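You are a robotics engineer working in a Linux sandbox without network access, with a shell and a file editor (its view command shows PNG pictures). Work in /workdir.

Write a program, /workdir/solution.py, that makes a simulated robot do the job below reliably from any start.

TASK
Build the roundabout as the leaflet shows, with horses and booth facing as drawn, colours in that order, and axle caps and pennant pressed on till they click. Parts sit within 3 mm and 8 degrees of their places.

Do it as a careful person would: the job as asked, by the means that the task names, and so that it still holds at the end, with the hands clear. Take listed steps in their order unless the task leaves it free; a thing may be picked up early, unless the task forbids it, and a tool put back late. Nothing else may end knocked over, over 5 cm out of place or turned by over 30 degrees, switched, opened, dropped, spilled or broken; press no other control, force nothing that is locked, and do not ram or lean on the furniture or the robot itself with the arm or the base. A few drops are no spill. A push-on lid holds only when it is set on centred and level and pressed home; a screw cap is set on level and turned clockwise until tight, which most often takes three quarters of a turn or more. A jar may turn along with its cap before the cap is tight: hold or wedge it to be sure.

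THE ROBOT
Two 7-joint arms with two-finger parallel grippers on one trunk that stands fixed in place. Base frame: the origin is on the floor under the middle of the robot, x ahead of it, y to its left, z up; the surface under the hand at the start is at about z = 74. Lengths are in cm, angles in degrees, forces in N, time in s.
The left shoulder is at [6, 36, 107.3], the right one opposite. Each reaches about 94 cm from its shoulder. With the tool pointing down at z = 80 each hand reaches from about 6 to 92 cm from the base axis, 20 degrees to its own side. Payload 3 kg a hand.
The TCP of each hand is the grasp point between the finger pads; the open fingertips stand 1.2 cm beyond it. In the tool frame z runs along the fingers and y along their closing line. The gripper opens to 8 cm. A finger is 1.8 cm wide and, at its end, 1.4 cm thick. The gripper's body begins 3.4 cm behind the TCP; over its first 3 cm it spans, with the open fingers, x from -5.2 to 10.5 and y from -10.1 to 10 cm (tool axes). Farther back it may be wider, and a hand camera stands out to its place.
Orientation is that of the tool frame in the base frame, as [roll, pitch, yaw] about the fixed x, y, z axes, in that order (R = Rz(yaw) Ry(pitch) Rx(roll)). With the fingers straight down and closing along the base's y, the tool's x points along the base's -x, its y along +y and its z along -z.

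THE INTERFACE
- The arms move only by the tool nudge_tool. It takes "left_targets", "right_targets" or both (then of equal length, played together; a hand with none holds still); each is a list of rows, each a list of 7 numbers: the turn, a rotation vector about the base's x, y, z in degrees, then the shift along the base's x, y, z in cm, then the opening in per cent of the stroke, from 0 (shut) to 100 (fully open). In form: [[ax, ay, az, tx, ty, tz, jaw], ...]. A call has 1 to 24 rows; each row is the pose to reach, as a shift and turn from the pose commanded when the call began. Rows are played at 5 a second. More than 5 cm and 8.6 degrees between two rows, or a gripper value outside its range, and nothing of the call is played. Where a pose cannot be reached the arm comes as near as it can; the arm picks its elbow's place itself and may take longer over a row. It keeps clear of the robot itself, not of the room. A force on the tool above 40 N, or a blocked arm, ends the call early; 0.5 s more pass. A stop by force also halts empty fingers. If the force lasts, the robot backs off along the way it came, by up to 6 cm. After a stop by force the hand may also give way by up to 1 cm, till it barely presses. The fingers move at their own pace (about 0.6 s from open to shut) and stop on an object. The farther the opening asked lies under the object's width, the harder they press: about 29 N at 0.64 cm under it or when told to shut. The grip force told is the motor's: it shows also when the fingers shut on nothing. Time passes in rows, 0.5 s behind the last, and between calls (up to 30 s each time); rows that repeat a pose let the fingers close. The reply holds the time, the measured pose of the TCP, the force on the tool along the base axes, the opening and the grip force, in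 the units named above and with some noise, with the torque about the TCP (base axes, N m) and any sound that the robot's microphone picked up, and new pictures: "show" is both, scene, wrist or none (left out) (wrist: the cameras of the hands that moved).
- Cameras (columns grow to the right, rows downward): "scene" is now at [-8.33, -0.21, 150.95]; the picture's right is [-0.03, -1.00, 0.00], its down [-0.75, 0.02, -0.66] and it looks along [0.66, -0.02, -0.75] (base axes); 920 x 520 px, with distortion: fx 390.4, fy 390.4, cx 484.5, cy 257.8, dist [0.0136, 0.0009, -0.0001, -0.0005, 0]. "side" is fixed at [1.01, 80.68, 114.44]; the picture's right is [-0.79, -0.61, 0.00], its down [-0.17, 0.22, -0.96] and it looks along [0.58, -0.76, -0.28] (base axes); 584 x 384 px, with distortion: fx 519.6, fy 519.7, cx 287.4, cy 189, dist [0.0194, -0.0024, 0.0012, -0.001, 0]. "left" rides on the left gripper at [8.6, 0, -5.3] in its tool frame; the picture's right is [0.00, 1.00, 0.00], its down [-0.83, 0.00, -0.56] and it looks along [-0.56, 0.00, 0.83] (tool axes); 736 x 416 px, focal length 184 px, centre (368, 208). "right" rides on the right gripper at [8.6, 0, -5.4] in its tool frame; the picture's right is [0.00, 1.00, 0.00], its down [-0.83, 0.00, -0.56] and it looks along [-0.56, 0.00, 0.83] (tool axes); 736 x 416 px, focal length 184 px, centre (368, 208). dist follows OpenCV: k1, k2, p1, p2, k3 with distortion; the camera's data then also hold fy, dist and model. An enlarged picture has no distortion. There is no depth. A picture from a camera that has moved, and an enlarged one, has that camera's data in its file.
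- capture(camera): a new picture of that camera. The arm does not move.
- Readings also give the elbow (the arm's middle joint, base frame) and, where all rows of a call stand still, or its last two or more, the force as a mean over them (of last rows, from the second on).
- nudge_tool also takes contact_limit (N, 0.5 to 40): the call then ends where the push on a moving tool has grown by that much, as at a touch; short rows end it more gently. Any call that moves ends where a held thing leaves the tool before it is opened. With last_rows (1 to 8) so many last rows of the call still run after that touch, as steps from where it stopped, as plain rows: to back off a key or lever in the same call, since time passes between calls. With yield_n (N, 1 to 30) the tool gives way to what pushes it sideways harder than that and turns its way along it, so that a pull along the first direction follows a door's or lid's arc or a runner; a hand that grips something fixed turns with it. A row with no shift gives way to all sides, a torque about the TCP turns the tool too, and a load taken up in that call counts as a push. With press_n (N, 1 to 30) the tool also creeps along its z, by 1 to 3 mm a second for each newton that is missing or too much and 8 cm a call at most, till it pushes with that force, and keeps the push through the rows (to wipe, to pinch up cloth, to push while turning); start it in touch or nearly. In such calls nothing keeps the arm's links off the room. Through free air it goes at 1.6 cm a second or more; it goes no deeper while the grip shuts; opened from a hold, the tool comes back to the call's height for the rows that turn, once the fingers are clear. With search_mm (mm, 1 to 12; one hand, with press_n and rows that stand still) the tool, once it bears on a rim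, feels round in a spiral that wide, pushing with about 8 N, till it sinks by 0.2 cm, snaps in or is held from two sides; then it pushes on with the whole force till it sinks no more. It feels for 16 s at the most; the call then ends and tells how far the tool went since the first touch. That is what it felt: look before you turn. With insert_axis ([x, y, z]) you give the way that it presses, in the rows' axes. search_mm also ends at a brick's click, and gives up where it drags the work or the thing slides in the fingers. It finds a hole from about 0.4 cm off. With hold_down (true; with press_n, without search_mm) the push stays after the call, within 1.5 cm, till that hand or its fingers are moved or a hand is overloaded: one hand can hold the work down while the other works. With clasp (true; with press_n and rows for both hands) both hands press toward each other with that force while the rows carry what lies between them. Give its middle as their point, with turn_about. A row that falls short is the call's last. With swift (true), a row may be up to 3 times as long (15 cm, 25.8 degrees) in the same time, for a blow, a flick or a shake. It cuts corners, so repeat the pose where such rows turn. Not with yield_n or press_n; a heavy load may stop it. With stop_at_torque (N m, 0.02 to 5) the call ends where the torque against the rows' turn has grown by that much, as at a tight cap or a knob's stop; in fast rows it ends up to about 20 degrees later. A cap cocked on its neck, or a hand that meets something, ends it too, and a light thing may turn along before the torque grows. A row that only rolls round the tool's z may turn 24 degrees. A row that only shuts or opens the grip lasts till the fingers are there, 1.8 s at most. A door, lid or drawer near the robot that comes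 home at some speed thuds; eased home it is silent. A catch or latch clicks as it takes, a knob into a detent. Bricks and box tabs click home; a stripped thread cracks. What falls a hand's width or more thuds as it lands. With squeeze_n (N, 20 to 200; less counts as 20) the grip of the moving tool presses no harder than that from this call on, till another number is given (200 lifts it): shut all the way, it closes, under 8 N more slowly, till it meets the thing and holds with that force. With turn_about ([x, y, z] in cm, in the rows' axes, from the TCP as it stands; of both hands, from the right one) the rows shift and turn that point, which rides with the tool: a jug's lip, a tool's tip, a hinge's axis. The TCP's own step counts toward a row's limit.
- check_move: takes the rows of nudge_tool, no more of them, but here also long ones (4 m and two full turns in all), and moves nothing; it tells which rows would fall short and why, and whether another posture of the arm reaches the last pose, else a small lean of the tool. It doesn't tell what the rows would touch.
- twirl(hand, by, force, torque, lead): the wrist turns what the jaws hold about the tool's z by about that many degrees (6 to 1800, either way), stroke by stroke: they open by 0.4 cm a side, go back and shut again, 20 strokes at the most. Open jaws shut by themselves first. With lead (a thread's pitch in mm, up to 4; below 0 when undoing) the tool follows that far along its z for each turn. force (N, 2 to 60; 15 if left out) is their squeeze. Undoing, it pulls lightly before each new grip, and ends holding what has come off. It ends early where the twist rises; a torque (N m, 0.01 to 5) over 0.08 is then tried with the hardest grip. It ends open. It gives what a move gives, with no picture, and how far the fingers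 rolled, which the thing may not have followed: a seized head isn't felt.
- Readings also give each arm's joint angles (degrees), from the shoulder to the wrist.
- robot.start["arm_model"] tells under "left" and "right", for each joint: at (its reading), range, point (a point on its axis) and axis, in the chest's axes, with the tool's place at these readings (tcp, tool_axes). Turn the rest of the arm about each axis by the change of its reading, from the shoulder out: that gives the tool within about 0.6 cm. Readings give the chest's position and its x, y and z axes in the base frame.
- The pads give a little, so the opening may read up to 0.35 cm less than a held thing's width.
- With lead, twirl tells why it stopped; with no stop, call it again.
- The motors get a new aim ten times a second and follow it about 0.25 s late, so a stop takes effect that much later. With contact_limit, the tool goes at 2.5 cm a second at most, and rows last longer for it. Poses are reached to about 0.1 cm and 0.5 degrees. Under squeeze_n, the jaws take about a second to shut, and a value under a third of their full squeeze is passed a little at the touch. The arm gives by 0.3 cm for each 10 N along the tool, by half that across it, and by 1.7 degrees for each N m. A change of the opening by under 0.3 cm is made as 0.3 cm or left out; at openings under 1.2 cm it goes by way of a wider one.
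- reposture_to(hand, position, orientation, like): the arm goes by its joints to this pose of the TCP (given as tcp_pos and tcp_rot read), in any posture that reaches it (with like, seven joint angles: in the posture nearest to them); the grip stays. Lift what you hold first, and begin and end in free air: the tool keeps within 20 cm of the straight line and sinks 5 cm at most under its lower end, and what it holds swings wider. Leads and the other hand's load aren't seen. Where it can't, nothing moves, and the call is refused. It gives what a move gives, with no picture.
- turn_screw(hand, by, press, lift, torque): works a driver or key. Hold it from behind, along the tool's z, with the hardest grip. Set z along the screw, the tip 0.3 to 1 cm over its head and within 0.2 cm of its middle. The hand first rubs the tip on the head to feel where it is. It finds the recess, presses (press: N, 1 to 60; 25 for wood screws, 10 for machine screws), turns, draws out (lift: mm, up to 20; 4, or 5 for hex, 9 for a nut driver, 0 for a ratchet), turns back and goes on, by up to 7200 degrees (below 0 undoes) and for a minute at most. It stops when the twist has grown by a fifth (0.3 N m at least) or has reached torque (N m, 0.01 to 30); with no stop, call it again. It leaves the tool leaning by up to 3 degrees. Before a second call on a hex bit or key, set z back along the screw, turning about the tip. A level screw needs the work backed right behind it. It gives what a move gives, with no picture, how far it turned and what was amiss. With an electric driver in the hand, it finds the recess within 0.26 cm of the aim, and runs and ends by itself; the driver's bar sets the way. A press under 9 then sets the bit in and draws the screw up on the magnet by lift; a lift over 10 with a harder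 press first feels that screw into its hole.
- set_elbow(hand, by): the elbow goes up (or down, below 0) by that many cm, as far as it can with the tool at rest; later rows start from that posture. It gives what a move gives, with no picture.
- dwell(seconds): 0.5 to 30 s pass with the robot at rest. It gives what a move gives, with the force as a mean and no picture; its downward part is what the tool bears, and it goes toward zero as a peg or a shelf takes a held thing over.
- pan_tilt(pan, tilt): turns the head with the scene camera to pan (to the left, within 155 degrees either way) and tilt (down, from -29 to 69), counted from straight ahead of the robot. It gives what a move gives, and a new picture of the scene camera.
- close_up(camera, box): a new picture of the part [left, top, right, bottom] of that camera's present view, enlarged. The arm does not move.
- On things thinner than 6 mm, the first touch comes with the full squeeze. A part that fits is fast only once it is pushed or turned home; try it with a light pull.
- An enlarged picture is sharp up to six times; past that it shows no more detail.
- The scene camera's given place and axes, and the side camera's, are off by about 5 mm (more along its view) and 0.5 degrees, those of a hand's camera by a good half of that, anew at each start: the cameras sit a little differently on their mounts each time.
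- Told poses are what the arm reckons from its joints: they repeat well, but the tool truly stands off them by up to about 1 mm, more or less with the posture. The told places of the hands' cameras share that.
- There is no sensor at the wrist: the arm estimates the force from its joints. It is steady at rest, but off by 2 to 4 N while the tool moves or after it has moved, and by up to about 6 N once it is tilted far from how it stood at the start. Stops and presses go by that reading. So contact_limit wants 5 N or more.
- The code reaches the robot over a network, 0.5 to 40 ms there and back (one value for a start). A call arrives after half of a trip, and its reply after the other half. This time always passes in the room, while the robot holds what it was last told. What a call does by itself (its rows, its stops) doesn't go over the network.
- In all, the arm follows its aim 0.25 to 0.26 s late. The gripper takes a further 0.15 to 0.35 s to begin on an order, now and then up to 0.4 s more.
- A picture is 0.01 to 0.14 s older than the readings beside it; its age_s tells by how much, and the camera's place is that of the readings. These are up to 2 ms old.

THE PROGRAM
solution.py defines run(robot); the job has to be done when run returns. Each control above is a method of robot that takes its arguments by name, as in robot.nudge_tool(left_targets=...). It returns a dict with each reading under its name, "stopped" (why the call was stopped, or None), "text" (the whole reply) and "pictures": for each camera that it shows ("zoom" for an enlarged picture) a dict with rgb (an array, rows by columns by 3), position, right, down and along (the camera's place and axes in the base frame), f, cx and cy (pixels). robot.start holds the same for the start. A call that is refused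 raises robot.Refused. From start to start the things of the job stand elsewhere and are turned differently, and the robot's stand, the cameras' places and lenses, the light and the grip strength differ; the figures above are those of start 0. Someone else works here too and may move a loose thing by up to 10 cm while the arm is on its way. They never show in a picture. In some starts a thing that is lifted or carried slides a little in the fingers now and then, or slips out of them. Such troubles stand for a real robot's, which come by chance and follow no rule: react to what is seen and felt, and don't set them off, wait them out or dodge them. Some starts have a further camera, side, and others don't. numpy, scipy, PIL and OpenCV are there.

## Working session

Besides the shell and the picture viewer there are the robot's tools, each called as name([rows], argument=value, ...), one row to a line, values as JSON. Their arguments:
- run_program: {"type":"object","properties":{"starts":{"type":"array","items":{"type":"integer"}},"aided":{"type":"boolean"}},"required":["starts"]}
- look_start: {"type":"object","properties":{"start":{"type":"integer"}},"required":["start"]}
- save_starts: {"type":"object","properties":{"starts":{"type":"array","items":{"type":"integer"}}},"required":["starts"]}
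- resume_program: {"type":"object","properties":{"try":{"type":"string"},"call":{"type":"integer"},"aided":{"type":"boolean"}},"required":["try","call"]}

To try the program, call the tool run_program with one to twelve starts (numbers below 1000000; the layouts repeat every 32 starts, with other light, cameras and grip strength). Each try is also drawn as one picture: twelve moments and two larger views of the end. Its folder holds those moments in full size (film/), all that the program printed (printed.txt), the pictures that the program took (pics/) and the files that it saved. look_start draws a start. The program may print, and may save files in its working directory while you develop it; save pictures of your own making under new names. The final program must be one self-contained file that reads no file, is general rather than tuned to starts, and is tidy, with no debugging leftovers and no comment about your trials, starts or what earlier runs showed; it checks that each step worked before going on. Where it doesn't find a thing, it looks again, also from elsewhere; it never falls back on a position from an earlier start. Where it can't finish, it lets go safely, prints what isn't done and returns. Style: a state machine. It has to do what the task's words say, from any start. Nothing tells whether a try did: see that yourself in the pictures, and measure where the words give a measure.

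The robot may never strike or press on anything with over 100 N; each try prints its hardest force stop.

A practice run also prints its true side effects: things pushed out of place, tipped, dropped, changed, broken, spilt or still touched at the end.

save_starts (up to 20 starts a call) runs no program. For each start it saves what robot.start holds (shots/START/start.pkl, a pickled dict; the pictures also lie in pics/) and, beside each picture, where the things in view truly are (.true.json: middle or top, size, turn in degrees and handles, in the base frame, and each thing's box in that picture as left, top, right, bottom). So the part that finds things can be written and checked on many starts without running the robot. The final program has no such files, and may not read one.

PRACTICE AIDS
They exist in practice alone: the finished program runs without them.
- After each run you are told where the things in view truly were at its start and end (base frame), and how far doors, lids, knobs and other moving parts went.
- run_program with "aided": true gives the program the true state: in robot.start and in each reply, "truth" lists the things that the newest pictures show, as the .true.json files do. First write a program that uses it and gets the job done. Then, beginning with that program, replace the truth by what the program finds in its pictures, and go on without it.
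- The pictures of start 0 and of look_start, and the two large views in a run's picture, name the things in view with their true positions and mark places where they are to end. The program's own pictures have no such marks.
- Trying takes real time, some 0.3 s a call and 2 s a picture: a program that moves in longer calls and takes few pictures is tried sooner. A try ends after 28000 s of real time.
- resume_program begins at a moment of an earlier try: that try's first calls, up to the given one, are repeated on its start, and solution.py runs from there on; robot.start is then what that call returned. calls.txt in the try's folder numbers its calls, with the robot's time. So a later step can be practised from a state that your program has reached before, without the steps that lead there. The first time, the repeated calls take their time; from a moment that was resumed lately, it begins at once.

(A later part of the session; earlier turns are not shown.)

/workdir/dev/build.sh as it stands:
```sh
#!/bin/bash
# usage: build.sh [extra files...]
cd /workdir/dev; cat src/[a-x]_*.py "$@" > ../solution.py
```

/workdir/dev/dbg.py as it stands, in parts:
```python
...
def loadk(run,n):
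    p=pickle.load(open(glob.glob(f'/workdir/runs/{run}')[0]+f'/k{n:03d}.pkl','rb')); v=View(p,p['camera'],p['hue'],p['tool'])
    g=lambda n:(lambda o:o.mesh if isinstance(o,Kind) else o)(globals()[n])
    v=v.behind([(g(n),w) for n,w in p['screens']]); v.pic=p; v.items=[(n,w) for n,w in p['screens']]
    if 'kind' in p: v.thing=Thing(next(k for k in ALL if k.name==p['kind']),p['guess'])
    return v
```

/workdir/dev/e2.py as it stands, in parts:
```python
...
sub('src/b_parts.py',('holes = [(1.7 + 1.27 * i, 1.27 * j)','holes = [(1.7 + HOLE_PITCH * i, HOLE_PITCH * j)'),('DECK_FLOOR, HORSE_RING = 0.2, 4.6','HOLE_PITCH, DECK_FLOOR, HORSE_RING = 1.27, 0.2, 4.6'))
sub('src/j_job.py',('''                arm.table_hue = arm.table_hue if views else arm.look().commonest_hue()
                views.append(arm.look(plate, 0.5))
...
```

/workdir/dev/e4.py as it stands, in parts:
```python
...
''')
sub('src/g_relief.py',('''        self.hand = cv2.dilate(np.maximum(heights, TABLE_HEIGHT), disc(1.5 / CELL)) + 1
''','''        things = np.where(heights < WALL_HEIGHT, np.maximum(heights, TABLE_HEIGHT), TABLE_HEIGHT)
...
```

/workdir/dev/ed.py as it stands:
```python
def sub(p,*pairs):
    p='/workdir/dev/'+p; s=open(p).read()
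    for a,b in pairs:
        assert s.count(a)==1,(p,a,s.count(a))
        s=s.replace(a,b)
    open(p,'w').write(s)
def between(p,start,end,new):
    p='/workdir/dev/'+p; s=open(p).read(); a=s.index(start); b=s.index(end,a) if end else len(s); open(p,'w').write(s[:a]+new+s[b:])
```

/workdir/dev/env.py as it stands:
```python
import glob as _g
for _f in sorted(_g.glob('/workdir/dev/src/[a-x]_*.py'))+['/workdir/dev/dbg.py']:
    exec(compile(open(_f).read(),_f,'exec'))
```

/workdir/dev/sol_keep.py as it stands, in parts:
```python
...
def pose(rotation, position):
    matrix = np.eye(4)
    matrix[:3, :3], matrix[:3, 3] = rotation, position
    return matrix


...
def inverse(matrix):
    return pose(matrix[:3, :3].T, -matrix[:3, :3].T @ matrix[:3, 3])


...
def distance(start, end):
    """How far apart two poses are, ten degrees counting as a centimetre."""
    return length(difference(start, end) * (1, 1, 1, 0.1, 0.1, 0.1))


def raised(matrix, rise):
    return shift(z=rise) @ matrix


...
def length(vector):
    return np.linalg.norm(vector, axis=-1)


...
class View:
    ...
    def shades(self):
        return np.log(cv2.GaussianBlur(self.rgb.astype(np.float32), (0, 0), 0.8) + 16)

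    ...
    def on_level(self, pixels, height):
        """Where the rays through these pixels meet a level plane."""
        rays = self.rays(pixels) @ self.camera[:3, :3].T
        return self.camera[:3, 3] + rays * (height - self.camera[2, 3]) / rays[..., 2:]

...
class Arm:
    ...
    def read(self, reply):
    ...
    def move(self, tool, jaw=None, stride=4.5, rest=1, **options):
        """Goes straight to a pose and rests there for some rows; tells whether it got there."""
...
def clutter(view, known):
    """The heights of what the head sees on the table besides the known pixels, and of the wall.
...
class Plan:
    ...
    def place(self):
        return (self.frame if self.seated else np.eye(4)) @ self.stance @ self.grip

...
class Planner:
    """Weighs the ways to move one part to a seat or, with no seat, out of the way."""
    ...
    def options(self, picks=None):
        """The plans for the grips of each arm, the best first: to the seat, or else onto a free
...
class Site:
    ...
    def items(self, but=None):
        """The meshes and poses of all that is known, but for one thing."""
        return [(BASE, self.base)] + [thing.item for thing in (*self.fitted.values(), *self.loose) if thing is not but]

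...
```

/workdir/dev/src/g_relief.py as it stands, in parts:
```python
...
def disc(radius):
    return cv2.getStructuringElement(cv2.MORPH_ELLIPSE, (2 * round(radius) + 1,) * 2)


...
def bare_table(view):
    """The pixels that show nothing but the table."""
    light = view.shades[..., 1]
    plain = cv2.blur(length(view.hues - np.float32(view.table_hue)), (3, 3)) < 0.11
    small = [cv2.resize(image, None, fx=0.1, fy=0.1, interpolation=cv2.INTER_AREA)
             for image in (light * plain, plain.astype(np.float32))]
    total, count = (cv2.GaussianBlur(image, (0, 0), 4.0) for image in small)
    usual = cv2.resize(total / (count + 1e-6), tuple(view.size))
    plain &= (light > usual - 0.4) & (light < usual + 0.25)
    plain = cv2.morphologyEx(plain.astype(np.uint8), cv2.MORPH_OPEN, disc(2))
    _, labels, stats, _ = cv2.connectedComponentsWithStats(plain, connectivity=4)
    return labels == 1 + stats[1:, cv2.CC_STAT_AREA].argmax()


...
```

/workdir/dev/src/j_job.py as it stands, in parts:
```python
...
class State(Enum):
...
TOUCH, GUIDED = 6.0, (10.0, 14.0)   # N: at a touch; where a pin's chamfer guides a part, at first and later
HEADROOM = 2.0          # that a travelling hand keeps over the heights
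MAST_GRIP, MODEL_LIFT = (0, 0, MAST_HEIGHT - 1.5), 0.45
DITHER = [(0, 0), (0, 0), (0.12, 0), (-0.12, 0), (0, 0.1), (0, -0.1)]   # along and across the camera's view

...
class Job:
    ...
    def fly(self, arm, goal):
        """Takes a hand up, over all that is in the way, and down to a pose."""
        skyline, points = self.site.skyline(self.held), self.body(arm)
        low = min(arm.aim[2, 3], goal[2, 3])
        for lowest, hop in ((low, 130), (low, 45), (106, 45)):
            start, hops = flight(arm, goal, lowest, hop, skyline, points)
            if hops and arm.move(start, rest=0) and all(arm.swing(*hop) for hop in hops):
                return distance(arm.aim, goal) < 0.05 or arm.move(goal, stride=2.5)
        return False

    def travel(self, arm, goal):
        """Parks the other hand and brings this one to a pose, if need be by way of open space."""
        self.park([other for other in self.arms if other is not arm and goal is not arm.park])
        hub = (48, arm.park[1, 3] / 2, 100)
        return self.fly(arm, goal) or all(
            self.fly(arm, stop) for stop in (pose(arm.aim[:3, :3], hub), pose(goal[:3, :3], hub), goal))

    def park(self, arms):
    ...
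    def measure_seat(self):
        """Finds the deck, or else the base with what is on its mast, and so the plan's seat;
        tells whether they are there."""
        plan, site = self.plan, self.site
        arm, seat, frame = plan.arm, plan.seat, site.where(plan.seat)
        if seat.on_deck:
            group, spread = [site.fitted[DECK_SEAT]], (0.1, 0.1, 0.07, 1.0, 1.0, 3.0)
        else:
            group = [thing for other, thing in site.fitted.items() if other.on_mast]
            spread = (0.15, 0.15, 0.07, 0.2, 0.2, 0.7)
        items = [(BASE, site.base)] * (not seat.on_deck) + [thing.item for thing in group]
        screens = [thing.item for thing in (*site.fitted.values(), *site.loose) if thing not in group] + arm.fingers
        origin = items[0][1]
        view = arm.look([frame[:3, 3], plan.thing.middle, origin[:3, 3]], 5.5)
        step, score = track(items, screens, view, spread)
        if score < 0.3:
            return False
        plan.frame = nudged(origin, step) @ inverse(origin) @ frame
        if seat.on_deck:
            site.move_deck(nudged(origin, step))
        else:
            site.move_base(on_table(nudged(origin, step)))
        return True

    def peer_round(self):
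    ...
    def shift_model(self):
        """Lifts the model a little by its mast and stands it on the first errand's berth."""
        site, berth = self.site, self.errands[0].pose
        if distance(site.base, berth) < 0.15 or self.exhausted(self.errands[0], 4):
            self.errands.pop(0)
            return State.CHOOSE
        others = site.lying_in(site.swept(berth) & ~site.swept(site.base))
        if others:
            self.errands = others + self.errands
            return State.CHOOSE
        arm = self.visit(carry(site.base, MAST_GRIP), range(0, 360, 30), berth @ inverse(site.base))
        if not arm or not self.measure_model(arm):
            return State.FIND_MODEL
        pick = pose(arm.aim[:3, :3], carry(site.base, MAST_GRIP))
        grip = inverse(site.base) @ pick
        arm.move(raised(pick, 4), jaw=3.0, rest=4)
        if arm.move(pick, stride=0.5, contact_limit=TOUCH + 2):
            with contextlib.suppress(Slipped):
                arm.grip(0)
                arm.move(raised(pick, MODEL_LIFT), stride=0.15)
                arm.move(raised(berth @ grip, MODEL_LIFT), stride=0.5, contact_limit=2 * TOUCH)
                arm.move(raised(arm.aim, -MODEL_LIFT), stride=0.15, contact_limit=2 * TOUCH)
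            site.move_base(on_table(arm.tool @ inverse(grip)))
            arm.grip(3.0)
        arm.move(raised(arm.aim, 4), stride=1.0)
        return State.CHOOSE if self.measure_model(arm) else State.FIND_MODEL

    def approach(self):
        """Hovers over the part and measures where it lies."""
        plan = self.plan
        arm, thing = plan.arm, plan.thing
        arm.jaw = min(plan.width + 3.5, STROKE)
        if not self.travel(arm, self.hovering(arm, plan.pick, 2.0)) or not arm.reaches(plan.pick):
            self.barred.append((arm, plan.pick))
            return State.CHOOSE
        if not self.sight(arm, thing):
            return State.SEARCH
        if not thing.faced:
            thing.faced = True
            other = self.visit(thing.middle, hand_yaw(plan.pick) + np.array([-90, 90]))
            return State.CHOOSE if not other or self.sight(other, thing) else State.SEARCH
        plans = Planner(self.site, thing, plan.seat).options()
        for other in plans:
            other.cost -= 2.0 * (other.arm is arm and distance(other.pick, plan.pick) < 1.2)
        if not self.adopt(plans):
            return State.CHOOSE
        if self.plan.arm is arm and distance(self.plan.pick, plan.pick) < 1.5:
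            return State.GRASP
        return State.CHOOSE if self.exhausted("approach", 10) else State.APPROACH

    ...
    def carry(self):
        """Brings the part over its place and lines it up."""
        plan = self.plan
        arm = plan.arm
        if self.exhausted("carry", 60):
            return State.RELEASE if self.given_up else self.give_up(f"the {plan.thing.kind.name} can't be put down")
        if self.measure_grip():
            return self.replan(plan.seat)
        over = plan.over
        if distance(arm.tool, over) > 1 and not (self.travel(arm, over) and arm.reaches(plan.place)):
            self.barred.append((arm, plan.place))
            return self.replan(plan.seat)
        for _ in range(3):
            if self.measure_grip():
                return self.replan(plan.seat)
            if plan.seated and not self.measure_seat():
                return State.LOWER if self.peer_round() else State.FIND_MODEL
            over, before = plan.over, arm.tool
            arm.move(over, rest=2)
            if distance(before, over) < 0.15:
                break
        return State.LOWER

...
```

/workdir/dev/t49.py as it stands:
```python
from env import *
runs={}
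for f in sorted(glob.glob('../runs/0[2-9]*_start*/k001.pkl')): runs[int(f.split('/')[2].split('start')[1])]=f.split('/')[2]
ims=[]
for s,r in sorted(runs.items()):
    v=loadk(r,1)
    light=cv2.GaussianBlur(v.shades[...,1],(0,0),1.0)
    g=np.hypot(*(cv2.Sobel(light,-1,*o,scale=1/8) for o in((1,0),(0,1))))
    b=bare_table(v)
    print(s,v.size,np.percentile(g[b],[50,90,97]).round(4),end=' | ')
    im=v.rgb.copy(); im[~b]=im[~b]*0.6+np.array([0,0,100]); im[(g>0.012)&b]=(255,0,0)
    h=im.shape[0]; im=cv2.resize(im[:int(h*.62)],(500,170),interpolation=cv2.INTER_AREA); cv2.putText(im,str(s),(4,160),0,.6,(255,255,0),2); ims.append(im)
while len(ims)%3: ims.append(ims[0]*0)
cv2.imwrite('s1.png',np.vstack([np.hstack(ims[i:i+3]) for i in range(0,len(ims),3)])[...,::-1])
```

View /workdir/dev/s1.png

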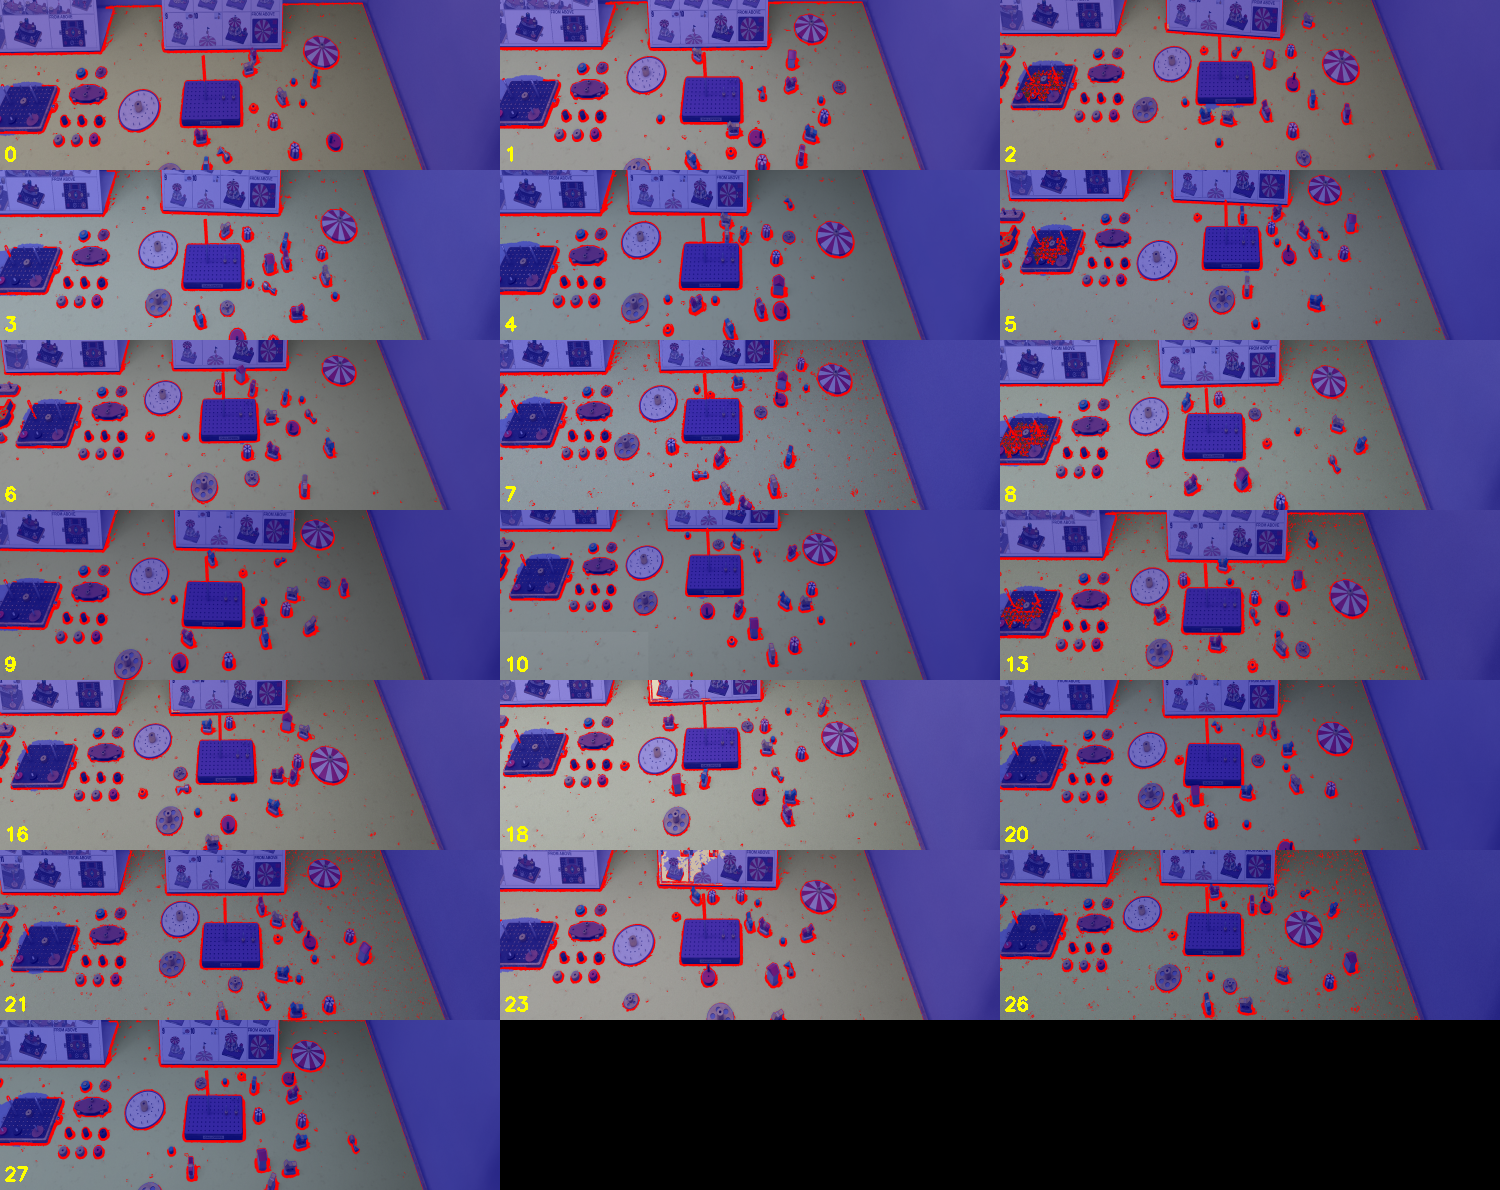

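```bash
cd /workdir/dev; cat > e1.py <<'E'
from ed import *
sub('src/g_relief.py',('''    """The pixels that show nothing but the table."""''','''    """The pixels that show nothing but the table: of its hue and brightness, with no edge between."""'''),
('''    plain = cv2.morphologyEx(plain.astype(np.uint8), cv2.MORPH_OPEN, disc(2))
    _, labels, stats, _ = cv2.connectedComponentsWithStats(plain, connectivity=4)
    return labels == 1 + stats[1:, cv2.CC_STAT_AREA].argmax()
''','''    slope = np.hypot(*np.gradient(cv2.GaussianBlur(light, (0, 0), 1.2)))
    even = plain & (slope < max(0.014, 3.5 * np.median(slope[plain])))
    plain, even = (cv2.morphologyEx(mask.astype(np.uint8), cv2.MORPH_OPEN, disc(2)) for mask in (plain, even))
    _, labels, stats, _ = cv2.connectedComponentsWithStats(even, connectivity=4)
    bare = np.uint8(labels == 1 + stats[1:, cv2.CC_STAT_AREA].argmax())
    for _ in range(10):
        bare = cv2.dilate(bare, disc(1)) & plain
    return bare > 0
'''))
sub('src/j_job.py',
('MAST_GRIP, MODEL_LIFT = (0, 0, MAST_HEIGHT - 1.5), 0.45\n','MAST_GRIP = (0, 0, MAST_HEIGHT - 1.5)\nMODEL_LIFT, MODEL_WEIGHT = 0.95, 22.0   # most of the lift goes into the arm\'s give\n'),
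('''                arm.move(raised(pick, MODEL_LIFT), stride=0.15)
                arm.move(raised(berth @ grip, MODEL_LIFT), stride=0.5, contact_limit=2 * TOUCH)
                arm.move(raised(arm.aim, -MODEL_LIFT), stride=0.15, contact_limit=2 * TOUCH)
''','''                arm.move(raised(arm.aim, MODEL_LIFT), stride=0.15)
                arm.move(berth @ inverse(site.base) @ arm.aim, stride=0.5, contact_limit=2 * TOUCH)
                arm.move(raised(arm.aim, -MODEL_LIFT), stride=0.15, contact_limit=MODEL_WEIGHT + TOUCH)
'''),
('''        """Takes a hand up, over all that is in the way, and down to a pose."""''','''        """Takes a hand up and over all that is in the way, to above a pose."""'''),
('''                return distance(arm.aim, goal) < 0.05 or arm.move(goal, stride=2.5)
''','''                return True
'''),
('''        return self.fly(arm, goal) or all(
            self.fly(arm, stop) for stop in (pose(arm.aim[:3, :3], hub), pose(goal[:3, :3], hub), goal))
''','''        if not (self.fly(arm, goal) or all(
                self.fly(arm, stop) for stop in (pose(arm.aim[:3, :3], hub), pose(goal[:3, :3], hub), goal))):
            return False
        if arm.aim[2, 3] - goal[2, 3] > FEELING + 1 and not arm.move(raised(goal, FEELING), stride=2.5, rest=0):
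            return False
        return distance(arm.aim, goal) < 0.05 or arm.move(goal, stride=0.5, contact_limit=2 * TOUCH)
'''),
('''HEADROOM = 2.0 ''','''FEELING = 7.0           # the last stretch of a hand's way down, in which a touch stops it
HEADROOM = 2.0 '''),
('''        arm.jaw = min(plan.width + 3.5, STROKE)
        if not self.travel(arm, self.hovering''','''        arm.jaw, believed = min(plan.width + 3.5, STROKE), thing.pose
        if not self.travel(arm, self.hovering'''),
('''        plans = Planner(self.site, thing, plan.seat).options()
''','''        if distance(believed, thing.pose) < 0.15:
            return State.GRASP
        plans = Planner(self.site, thing, plan.seat).options()
'''),
('''        for _ in range(3):
            if arm.tool[2, 3] - plan.place[2, 3] > 0.1:
                arm.move(raised(arm.aim, plan.place[2, 3] - arm.aim[2, 3]), stride=0.45, contact_limit=TOUCH + 2)
            if arm.tool[2, 3] - (plan.frame @ plan.grip)[2, 3] < seat.fall:
                break
        return State.RELEASE
''','''        for short, stride in ((0.7, 0.45), (0.03, 0.15), (0.03, 0.15)):
            way = arm.tool[2, 3] - plan.place[2, 3] - short
            if way > 0.07:
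                arm.move(raised(arm.aim, -way), stride=stride, contact_limit=TOUCH + 2)
                if arm.stopped and arm.tool[2, 3] - (plan.frame @ plan.grip)[2, 3] < seat.fall:
                    break
        return State.RELEASE
'''))
E
python e1.py; sed -i 's/; im\[(g>0.012)&b\]=(255,0,0)//; s/^    print(s,v.size.*//' t49.py; python t49.py; python - <<'E'
import cv2
im=cv2.imread('/workdir/dev/s1.png'); import numpy as np
t=lambda k: im[k//3*170:k//3*170+170,k%3*500:k%3*500+500]
cv2.imwrite('/workdir/dev/s1.png',np.vstack([np.hstack([t(k) for k in r]) for r in ((2,7,8),(13,16,17))]))
E
```

```text
(no output)
```

View /workdir/dev/s1.png

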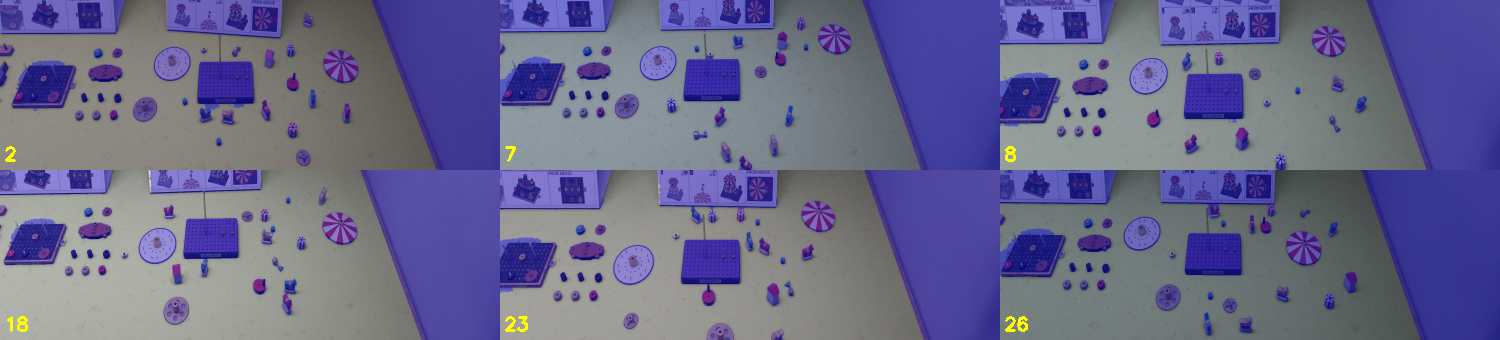

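```bash
cd /workdir/dev; cat > e1.py <<'E'
from ed import *
sub('src/g_relief.py',('''    for _ in range(10):
        bare = cv2.dilate(bare, disc(1)) & plain
''','''    for ground in [plain] * 8 + [plain & (light < usual - 0.03)] * 30:
        bare |= cv2.dilate(bare, disc(1)) & ground
'''))
E
python e1.py; python - <<'E'
from env import *
runs={}
for f in sorted(glob.glob('../runs/0[2-9]*_start*/k001.pkl')): runs[int(f.split('/')[2].split('start')[1])]=f.split('/')[2]
new=bare_table
exec(open('sol_keep.py').read().split('def bare_table')[1].split('def clutter')[0].join(['def old','']))
for s,r in sorted(runs.items()):
    v=loadk(r,1); d=np.uint8(old(v)&~new(v)); n,l,st,c=cv2.connectedComponentsWithStats(d)
    print(s,[(int(st[i,4]),v.on_level(c[i],74)[:2].round().astype(int).tolist()) for i in range(1,n) if st[i,4]>40 and v.on_level(c[i],74)[1]<36])
E
./build.sh x_dev.py
```

```text
0 [(58, [86, 24]), (131, [64, -7])]
1 [(71, [82, 11]), (156, [50, 0])]
2 [(195, [92, 23]), (92, [82, 9]), (257, [63, -3]), (75, [63, 4])]
3 [(44, [45, -11]), (80, [45, -12])]
4 [(133, [47, 18])]
5 [(4009, [83, 1]), (66, [82, 14]), (79, [63, -3])]
6 [(102, [65, 27]), (55, [63, -3])]
7 [(51, [81, -17]), (57, [80, 7])]
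8 [(150, [63, -10]), (49, [58, 1]), (95, [58, 0])]
9 [(70, [76, -3])]
10 [(122, [68, 1]), (176, [68, 10]), (178, [55, 0])]
13 [(320, [58, 5]), (186, [49, -6])]
16 [(292, [90, 20]), (126, [61, 27])]
18 [(3093, [99, 29]), (274, [96, 9]), (82, [70, 35])]
20 [(77, [72, 18])]
21 [(42, [83, -9]), (138, [68, -14]), (93, [58, -3]), (23625, [26, -54])]
23 [(11323, [94, 16]), (52, [91, 27]), (59, [74, 19])]
26 [(233, [87, 9]), (43, [89, 6]), (68, [70, 20])]
27 [(59, [80, -3])]
```

run_program(starts=[10,26,23,11,12,14], aided=true)

```text
start 10: the program ran to its end; ended at 1121 s after 678 calls; force stops 0; side effects: none; picture: runs/028_start10/film.png
truly, at the start (base frame, cm): thrust collar middle [54.2, 0.5, 74.4], turned 69.0 degrees; large gear middle [66.0, 28.4, 75.2], turned -104.0 degrees; idler gear middle [87.3, 5.4, 74.5], turned 25.0 degrees; red crank wheel middle [62.8, 8.3, 75.5], turned -177.0 degrees; pay booth middle [56.7, -6.1, 76.1], turned -175.0 degrees; roundabout deck middle [80.3, 31.4, 75.0], turned -167.0 degrees; red horse middle [62.6, -1.7, 75.9], turned 145.0 degrees; teal horse middle [86.7, -1.2, 75.9], turned 60.0 degrees; yellow horse middle [49.8, -11.0, 75.9], turned -172.0 degrees; red horse middle [82.4, -20.8, 75.9], turned 129.0 degrees; teal horse middle [65.0, -16.3, 75.9], turned 53.0 degrees; yellow horse middle [64.2, -22.8, 75.9], turned 96.0 degrees; purple striped drum middle [69.4, -25.7, 75.1], turned -43.0 degrees; red striped drum middle [52.5, -17.8, 75.1], turned -28.0 degrees; striped canopy middle [85.4, -31.4, 75.3], turned 163.0 degrees; axle cap middle [91.0, 17.1, 74.5], turned 34.0 degrees
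truly, at the end (base frame, cm): thrust collar middle [74.7, 8.1, 76.4], turned -171.0 degrees; large gear middle [74.7, 8.1, 78.0], turned 151.0 degrees; idler gear middle [74.8, 2.6, 77.3], turned 90.0 degrees; red crank wheel middle [74.8, -0.5, 78.3], turned -90.0 degrees; pay booth middle [79.2, -0.1, 78.1], turned -89.0 degrees; roundabout deck middle [74.7, 8.2, 80.2], turned 151.0 degrees; red horse middle [79.3, 8.2, 81.3], turned 91.0 degrees; teal horse middle [76.9, 12.2, 81.3], turned 151.0 degrees; yellow horse middle [77.1, 4.3, 81.3], turned 30.0 degrees; red horse middle [70.1, 8.0, 81.3], turned -90.0 degrees; teal horse middle [72.5, 4.1, 81.3], turned -29.0 degrees; yellow horse middle [72.3, 12.1, 81.3], turned -149.0 degrees; purple striped drum middle [74.8, 8.1, 82.3], turned 90.0 degrees; red striped drum middle [74.7, 8.1, 84.5], turned 91.0 degrees; striped canopy middle [74.8, 8.1, 86.9], turned -134.0 degrees; axle cap middle [74.8, -0.5, 78.5], turned 64.0 degrees
The roundabout is built.

start 26: the program ran to its end; ended at 1321 s after 829 calls; force stops 0; side effects: none; picture: runs/028_start26/film.png
truly, at the start (base frame, cm): thrust collar middle [69.8, 20.0, 74.4], turned -2.0 degrees; large gear middle [56.7, 19.6, 75.2], turned 2.0 degrees; idler gear middle [54.5, 0.9, 74.5], turned 119.0 degrees; red crank wheel middle [79.7, -11.4, 75.5], turned 26.0 degrees; pay booth middle [60.2, -35.9, 76.1], turned 18.0 degrees; roundabout deck middle [77.7, 31.5, 75.0], turned -19.0 degrees; red horse middle [84.6, 6.7, 75.9], turned 101.0 degrees; teal horse middle [78.1, -34.6, 75.9], turned 130.0 degrees; yellow horse middle [48.3, -3.6, 75.9], turned -96.0 degrees; red horse middle [79.4, -6.6, 75.9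], turned 3.0 degrees; teal horse middle [48.5, 7.2, 75.9], turned 19.0 degrees; yellow horse middle [56.7, -14.8, 75.9], turned -112.0 degrees; purple striped drum middle [55.1, -28.7, 75.1], turned 145.0 degrees; red striped drum middle [86.0, -13.8, 75.1], turned 179.0 degrees; striped canopy middle [72.6, -23.7, 75.3], turned -113.0 degrees; axle cap middle [56.8, 6.8, 74.5], turned -154.0 degrees
truly, at the end (base frame, cm): thrust collar middle [69.9, 8.2, 76.4], turned 13.0 degrees; large gear middle [69.9, 8.2, 78.0], turned -150.0 degrees; idler gear middle [69.9, 2.7, 77.3], turned 0.0 degrees; red crank wheel middle [69.8, -0.4, 78.3], turned -91.0 degrees; pay booth middle [74.3, -0.1, 78.1], turned -90.0 degrees; roundabout deck middle [69.9, 8.2, 80.2], turned 150.0 degrees; red horse middle [74.5, 8.3, 81.3], turned 90.0 degrees; teal horse middle [67.7, 4.2, 81.3], turned -30.0 degrees; yellow horse middle [72.3, 4.2, 81.3], turned 30.0 degrees; red horse middle [65.4, 8.1, 81.3], turned -90.0 degrees; teal horse middle [72.2, 12.2, 81.3], turned 150.0 degrees; yellow horse middle [67.5, 12.1, 81.3], turned -149.0 degrees; purple striped drum middle [69.9, 8.2, 82.3], turned 89.0 degrees; red striped drum middle [69.9, 8.3, 84.5], turned -150.0 degrees; striped canopy middle [69.9, 8.2, 86.9], turned 45.0 degrees; axle cap middle [69.9, 2.7, 78.5], turned -170.0 degrees
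The idler gear slipped out of the fingers.
The red horse slipped out of the fingers.
The teal horse slipped out of the fingers.
The roundabout is built.

start 23: the program ran to its end; ended at 860 s after 558 calls; force stops 0; side effects: none; picture: runs/028_start23/film.png
truly, at the start (base frame, cm): thrust collar middle [73.7, 18.5, 74.4], turned 98.0 degrees; large gear middle [44.1, 3.0, 75.2], turned -43.0 degrees; idler gear middle [48.4, 28.3, 74.5], turned -114.0 degrees; red crank wheel middle [54.2, 6.7, 75.5], turned 1.0 degrees; pay booth middle [54.1, -12.0, 76.1], turned 34.0 degrees; roundabout deck middle [64.5, 30.8, 75.0], turned 81.0 degrees; red horse middle [68.6, -10.5, 75.9], turned 57.0 degrees; teal horse middle [79.7, 12.4, 75.9], turned 52.0 degrees; yellow horse middle [33.9, -1.5, 75.9], turned 17.0 degrees; red horse middle [66.6, -24.3, 75.9], turned -75.0 degrees; teal horse middle [70.3, -5.8, 75.9], turned 19.0 degrees; yellow horse middle [43.1, -12.2, 75.9], turned 122.0 degrees; purple striped drum middle [80.1, 6.7, 75.1], turned -145.0 degrees; red striped drum middle [80.6, -3.2, 75.1], turned -142.0 degrees; striped canopy middle [81.3, -30.5, 75.3], turned -109.0 degrees; axle cap middle [65.2, -16.3, 74.5], turned 19.0 degrees
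truly, at the end (base frame, cm): thrust collar middle [64.7, 8.0, 76.4], turned 38.0 degrees; large gear middle [64.7, 8.0, 78.0], turned 90.0 degrees; idler gear middle [64.7, 2.5, 77.3], turned 180.0 degrees; red crank wheel middle [64.7, -0.5, 78.3], turned -89.0 degrees; pay booth middle [69.1, -0.3, 78.1], turned -90.0 degrees; roundabout deck middle [64.7, 8.0, 80.2], turned -150.0 degrees; red horse middle [60.1, 7.9, 81.3], turned -90.0 degrees; teal horse middle [62.4, 4.0, 81.3], turned -30.0 degrees; yellow horse middle [67.1, 4.1, 81.3], turned 30.0 degrees; red horse middle [69.3, 8.1, 81.3], turned 91.0 degrees; teal horse middle [66.9, 12.0, 81.3], turned 151.0 degrees; yellow horse middle [62.3, 12.0, 81.3], turned -150.0 degrees; purple striped drum middle [64.7, 8.0, 82.3], turned 89.0 degrees; red striped drum middle [64.7, 8.0, 84.5], turned -30.0 degrees; striped canopy middle [64.7, 8.0, 86.9], turned -90.0 degrees; axle cap middle [64.7, -0.6, 78.5], turned -102.0 degrees
The roundabout is built.

start 11: the program ran to its end; ended at 967 s after 642 calls; force stops 0; side effects: none; picture: runs/028_start11/film.png
truly, at the start (base frame, cm): thrust collar middle [47.5, -5.1, 74.4], turned -102.0 degrees; large gear middle [43.8, 22.0, 75.2], turned -68.0 degrees; idler gear middle [70.2, -19.7, 74.5], turned -142.0 degrees; red crank wheel middle [41.2, -10.8, 75.5], turned 86.0 degrees; pay booth middle [44.6, 2.3, 76.1], turned 63.0 degrees; roundabout deck middle [70.0, 23.1, 75.0], turned 74.0 degrees; red horse middle [76.7, 7.0, 75.9], turned 57.0 degrees; teal horse middle [58.3, -28.1, 75.9], turned 116.0 degrees; yellow horse middle [54.3, -12.2, 75.9], turned 155.0 degrees; red horse middle [48.3, -23.4,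 75.9], turned -80.0 degrees; teal horse middle [76.2, -20.4, 75.9], turned 135.0 degrees; yellow horse middle [68.2, -11.9, 75.9], turned -20.0 degrees; purple striped drum middle [76.3, -2.5, 75.1], turned -132.0 degrees; red striped drum middle [63.0, -16.7, 75.1], turned -154.0 degrees; striped canopy middle [74.2, -31.6, 75.3], turned 3.0 degrees; axle cap middle [60.3, -33.3, 74.5], turned 171.0 degrees
truly, at the end (base frame, cm): thrust collar middle [64.7, 3.0, 76.4], turned 18.0 degrees; large gear middle [64.7, 3.0, 78.0], turned -151.0 degrees; idler gear middle [64.7, -2.5, 77.3], turned -180.0 degrees; red crank wheel middle [64.7, -5.6, 78.3], turned -90.0 degrees; pay booth middle [69.1, -5.2, 78.1], turned -90.0 degrees; roundabout deck middle [64.7, 3.0, 80.2], turned 29.0 degrees; red horse middle [60.1, 3.1, 81.3], turned -92.0 degrees; teal horse middle [67.1, 7.0, 81.3], turned 149.0 degrees; yellow horse middle [67.0, -0.9, 81.3], turned 29.0 degrees; red horse middle [69.3, 3.0, 81.3], turned 89.0 degrees; teal horse middle [62.3, -0.9, 81.3], turned -32.0 degrees; yellow horse middle [62.4, 7.1, 81.3], turned -151.0 degrees; purple striped drum middle [64.7, 3.0, 82.3], turned 90.0 degrees; red striped drum middle [64.7, 3.0, 84.5], turned -151.0 degrees; striped canopy middle [64.7, 3.0, 86.9], turned 135.0 degrees; axle cap middle [64.7, -5.6, 78.5], turned 111.0 degrees
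The red horse slipped out of the fingers.
The pennant slipped out of the fingers.
The roundabout is built.

start 12: the program ran to its end; ended at 1147 s after 728 calls; force stops 0; side effects: none; picture: runs/028_start12/film.png
truly, at the start (base frame, cm): thrust collar middle [50.5, 35.3, 74.4], turned 82.0 degrees; large gear middle [78.5, 17.4, 75.2], turned 9.0 degrees; idler gear middle [57.0, -9.8, 74.5], turned 152.0 degrees; red crank wheel middle [53.1, 14.0, 75.5], turned 159.0 degrees; pay booth middle [61.1, -26.4, 76.1], turned 30.0 degrees; roundabout deck middle [71.8, 32.6, 75.0], turned -88.0 degrees; red horse middle [78.6, 9.1, 75.9], turned 171.0 degrees; teal horse middle [41.8, -18.5, 75.9], turned 160.0 degrees; yellow horse middle [73.7, -16.9, 75.9], turned 92.0 degrees; red horse middle [58.0, 21.4, 75.9], turned 159.0 degrees; teal horse middle [76.2, -2.2, 75.9], turned 52.0 degrees; yellow horse middle [49.4, 6.8, 75.9], turned -177.0 degrees; purple striped drum middle [75.9, -11.4, 75.1], turned 147.0 degrees; red striped drum middle [41.8, 8.4, 75.1], turned 107.0 degrees; striped canopy middle [81.6, -32.3, 75.3], turned 119.0 degrees; axle cap middle [49.6, 1.0, 74.5], turned 97.0 degrees
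truly, at the end (base frame, cm): thrust collar middle [64.7, 8.0, 76.4], turned -113.0 degrees; large gear middle [64.7, 8.0, 78.0], turned -150.0 degrees; idler gear middle [64.7, 2.5, 77.3], turned 92.0 degrees; red crank wheel middle [64.7, -0.6, 78.3], turned -90.0 degrees; pay booth middle [69.1, -0.3, 78.1], turned -90.0 degrees; roundabout deck middle [64.7, 8.0, 80.2], turned -29.0 degrees; red horse middle [60.1, 7.9, 81.3], turned -89.0 degrees; teal horse middle [66.9, 12.0, 81.3], turned 151.0 degrees; yellow horse middle [62.3, 12.0, 81.3], turned -149.0 degrees; red horse middle [69.3, 8.1, 81.3], turned 91.0 degrees; teal horse middle [62.5, 4.0, 81.3], turned -31.0 degrees; yellow horse middle [67.1, 4.1, 81.3], turned 31.0 degrees; purple striped drum middle [64.7, 8.0, 82.3], turned -90.0 degrees; red striped drum middle [64.7, 8.0, 84.5], turned -31.0 degrees; striped canopy middle [64.7, 8.0, 86.9], turned 0.0 degrees; axle cap middle [64.7, 2.5, 78.5], turned 83.0 degrees
The idler gear slipped out of the fingers.
The red horse slipped out of the fingers.
The red horse slipped out of the fingers.
The roundabout is built.

start 14: the program ran to its end; ended at 862 s after 553 calls; force stops 0; side effects: none; picture: runs/028_start14/film.png
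truly, at the start (base frame, cm): thrust collar middle [80.6, 29.7, 74.4], turned -169.0 degrees; large gear middle [55.6, 21.8, 75.2], turned 119.0 degrees; idler gear middle [39.5, 11.4, 74.5], turned 55.0 degrees; red crank wheel middle [67.8, -15.6, 75.5], turned -16.0 degrees; pay booth middle [60.2, -19.6, 76.1], turned 96.0 degrees; roundabout deck middle [70.4, 24.5, 75.0], turned -179.0 degrees; red horse middle [62.5, -9.7, 75.9], turned 70.0 degrees; teal horse middle [80.0, -24.3, 75.9], turned -17.0 degrees; yellow horse middle [55.3, 10.9, 75.9], turned -95.0 degrees; red horse middle [74.0, -17.0, 75.9], turned 180.0 degrees; teal horse middle [51.9, 4.0, 75.9], turned -124.0 degrees; yellow horse middle [76.6, 9.2, 75.9], turned -121.0 degrees; purple striped drum middle [75.3, -6.5, 75.1], turned 95.0 degrees; red striped drum middle [46.1, 9.6, 75.1], turned 146.0 degrees; striped canopy middle [86.9, -34.6, 75.3], turned 24.0 degrees; axle cap middle [80.0, -14.7, 74.5], turned -49.0 degrees
truly, at the end (base frame, cm): thrust collar middle [64.7, 8.0, 76.4], turned -79.0 degrees; large gear middle [64.7, 8.0, 78.0], turned -30.0 degrees; idler gear middle [64.7, 2.5, 77.3], turned 0.0 degrees; red crank wheel middle [64.7, -0.6, 78.3], turned -90.0 degrees; pay booth middle [69.1, -0.3, 78.1], turned -90.0 degrees; roundabout deck middle [64.7, 8.0, 80.2], turned 90.0 degrees; red horse middle [69.3, 8.1, 81.3], turned 90.0 degrees; teal horse middle [62.5, 4.0, 81.3], turned -30.0 degrees; yellow horse middle [67.1, 4.1, 81.3], turned 31.0 degrees; red horse middle [60.1, 8.0, 81.3], turned -90.0 degrees; teal horse middle [67.0, 12.0, 81.3], turned 150.0 degrees; yellow horse middle [62.3, 12.0, 81.3], turned -150.0 degrees; purple striped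 drum middle [64.7, 8.0, 82.3], turned 150.0 degrees; red striped drum middle [64.7, 8.1, 84.5], turned 150.0 degrees; striped canopy middle [64.7, 8.0, 86.9], turned -45.0 degrees; axle cap middle [64.7, -0.6, 78.5], turned 56.0 degrees
Giving up: no hand can take the pennant
Not fitted: pennant
```

```bash
cd /workdir/dev; cat > e1.py <<'E'
from ed import *
between('src/g_relief.py','def bare_table(','def clutter(','''def largest(mask):
    """The largest connected part of a mask, without its thin ends."""
    mask = cv2.morphologyEx(mask.astype(np.uint8), cv2.MORPH_OPEN, disc(2))
    count, labels, stats, _ = cv2.connectedComponentsWithStats(mask, connectivity=4)
    return labels == 1 + stats[1:, cv2.CC_STAT_AREA].argmax() if count > 1 else mask > 0


def bare_table(view):
    """The pixels that show nothing but the table: a stretch of its hue with no edge across it, and
    what adjoins that in about the same brightness. A leaflet can have its hue, but is brighter."""
    light = view.shades[..., 1]
    plain = cv2.blur(length(view.hues - np.float32(view.table_hue)), (3, 3)) < 0.11
    slope = np.hypot(*np.gradient(cv2.GaussianBlur(light, (0, 0), 1.2)))
    even = largest(plain & (slope < max(0.014, 3.5 * np.median(slope))))
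    small = [cv2.resize(image, None, fx=0.1, fy=0.1, interpolation=cv2.INTER_AREA)
             for image in (light * even, even.astype(np.float32))]
    total, count = (cv2.GaussianBlur(image, (0, 0), 4.0) for image in small)
    excess = light - cv2.resize(total / (count + 1e-6), tuple(view.size))
    return largest(plain & (excess > -0.4) & (even | (excess < 0.12)))


''')
E
python e1.py; cat > t50.py <<'E'
from env import *
runs={}
for f in sorted(glob.glob('../runs/0[2-9]*_start*/k001.pkl')): runs[int(f.split('/')[2].split('start')[1])]=f.split('/')[2]
new=bare_table
exec(open('sol_keep.py').read().split('def bare_table')[1].split('def clutter')[0].join(['def old','']))
for s,r in sorted(runs.items()):
    v=loadk(r,1); o,b=old(v),new(v); out=[]
    for sg,d in (('-',o&~b),('+',b&~o)):
        n,l,st,c=cv2.connectedComponentsWithStats(np.uint8(d))
        out+=[f'{sg}{st[i,4]}@{v.on_level(c[i],74)[:2].round().astype(int).tolist()}' for i in range(1,n) if st[i,4]>150 and v.on_level(c[i],74)[1]<36]
    print(s,' '.join(out),end=' | ')
E
python t50.py; echo; python brief.py '028_start14' | cut -c1-190 | tail -12; tail -12 ../runs/028_start14/log.txt | cut -c1-160
```

```text
0 -177@[93, 26] | 1 -157@[58, 8] -265@[50, 0] +458@[27, -52] | 2 -317@[95, 24] +965@[63, 6] +342@[63, -3] | 3 -241@[45, -11] +200@[27, -52] | 4 -179@[59, 7] -271@[48, 18] | 5  | 6  | 7  | 8  | 9  | 10 -208@[69, 6] -344@[55, 1] +160@[68, 1] | 11 -6687@[88, 7] -316@[48, -5] | 12 -164@[51, 35] | 13 -159@[58, 4] -358@[50, -6] | 14 +152@[26, -52] | 16 -298@[90, 20] | 18 -3321@[99, 29] -273@[96, 9] | 20  | 21 -23789@[26, -54] -155@[27, -47] +379@[29, -57] | 23 -11540@[94, 16] +424@[26, -52] | 26  | 27 -204@[59, 6] | 
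  [160] approach->SEARCH (0.9s)
   #26 detect 1/1 [('crank wheel', 0.8, [64.3, -20.9], 0)]
  [351] choose->APPROACH yellow horse left table c7.8 w1.05 pick [76.64 9.35 77.05] y59 l0 place [50.05 20.09 77.09] y60 l0 (1.0s)
  [530] choose->APPROACH pennant right table c17.8 w3.72 pick [78.18 0.34 75.63] y180 l-10 place [ 47.53 -14. 75.67] y180 l-10 (0.8s)
   #102 relocate pennant 0.88 moved [ 0.47 -0.04 0. 1.19 1.14 -10.15] at [78.66 2.16 74.7 ] yaw -10.0 tilt 91.0
  [536] approach->CHOOSE (0.5s)
  [541] choose->CHOOSE (2.0s)
  [546] choose->CHOOSE (1.9s)
  [551] choose->CHOOSE (2.0s)
  [551] choose->RETREAT (0.2s)
  elbow-wall 14.799999999999997 cpu 102.173165252
  snaps 2
[530] choose->APPROACH pennant right table c17.8 w3.72 pick [78.18  0.34 75.63] y180 l-10 place [ 47.53 -14.    75.67] y180 l-10 (0.8s)
   #102 relocate pennant 0.88 moved [  0.47  -0.04   0.     1.19   1.14 -10.15] at [78.66  2.16 74.7 ] yaw -10.0 tilt 91.0 
[536] approach->CHOOSE  (0.5s)
   #103 relocate pennant 0.84 moved [-0.   -0.04 -0.   -0.9  -1.76  0.75] at [78.66  2.12 74.69] yaw -9.5 tilt 90.4 
[541] choose->CHOOSE  (2.0s)
   #104 relocate pennant 0.87 moved [-0.01  0.06 -0.    0.49  0.28 -0.67] at [78.65  2.18 74.69] yaw -10.0 tilt 90.8 
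[546] choose->CHOOSE  (1.9s)
   #105 relocate pennant 0.91 moved [-0.04 -0.05 -0.   -0.17  0.01  1.04] at [78.61  2.13 74.69] yaw -9.0 tilt 90.6 
[551] choose->CHOOSE  (2.0s)
[551] choose->RETREAT  (0.2s)
[553] retreat->DONE  (0.1s)
elbow-wall 14.799999999999997 cpu 102.173165252
```

```bash
cd /workdir/dev; python - <<'E'
from env import *
ims=[]
for r in ('025_start21','028_start10','026_start10','028_start11'):
    v=loadk(r,1); b=bare_table(v); im=np.clip(v.rgb*1.3,0,255); im[~b]=im[~b]*0.6+np.array([0,0,100]); ims.append(cv2.resize(im.astype(np.uint8),(750,300),interpolation=cv2.INTER_AREA))
cv2.imwrite('s1.png',np.vstack([np.hstack(ims[:2]),np.hstack(ims[2:])])[...,::-1])
E
```

```text
(no output)
```

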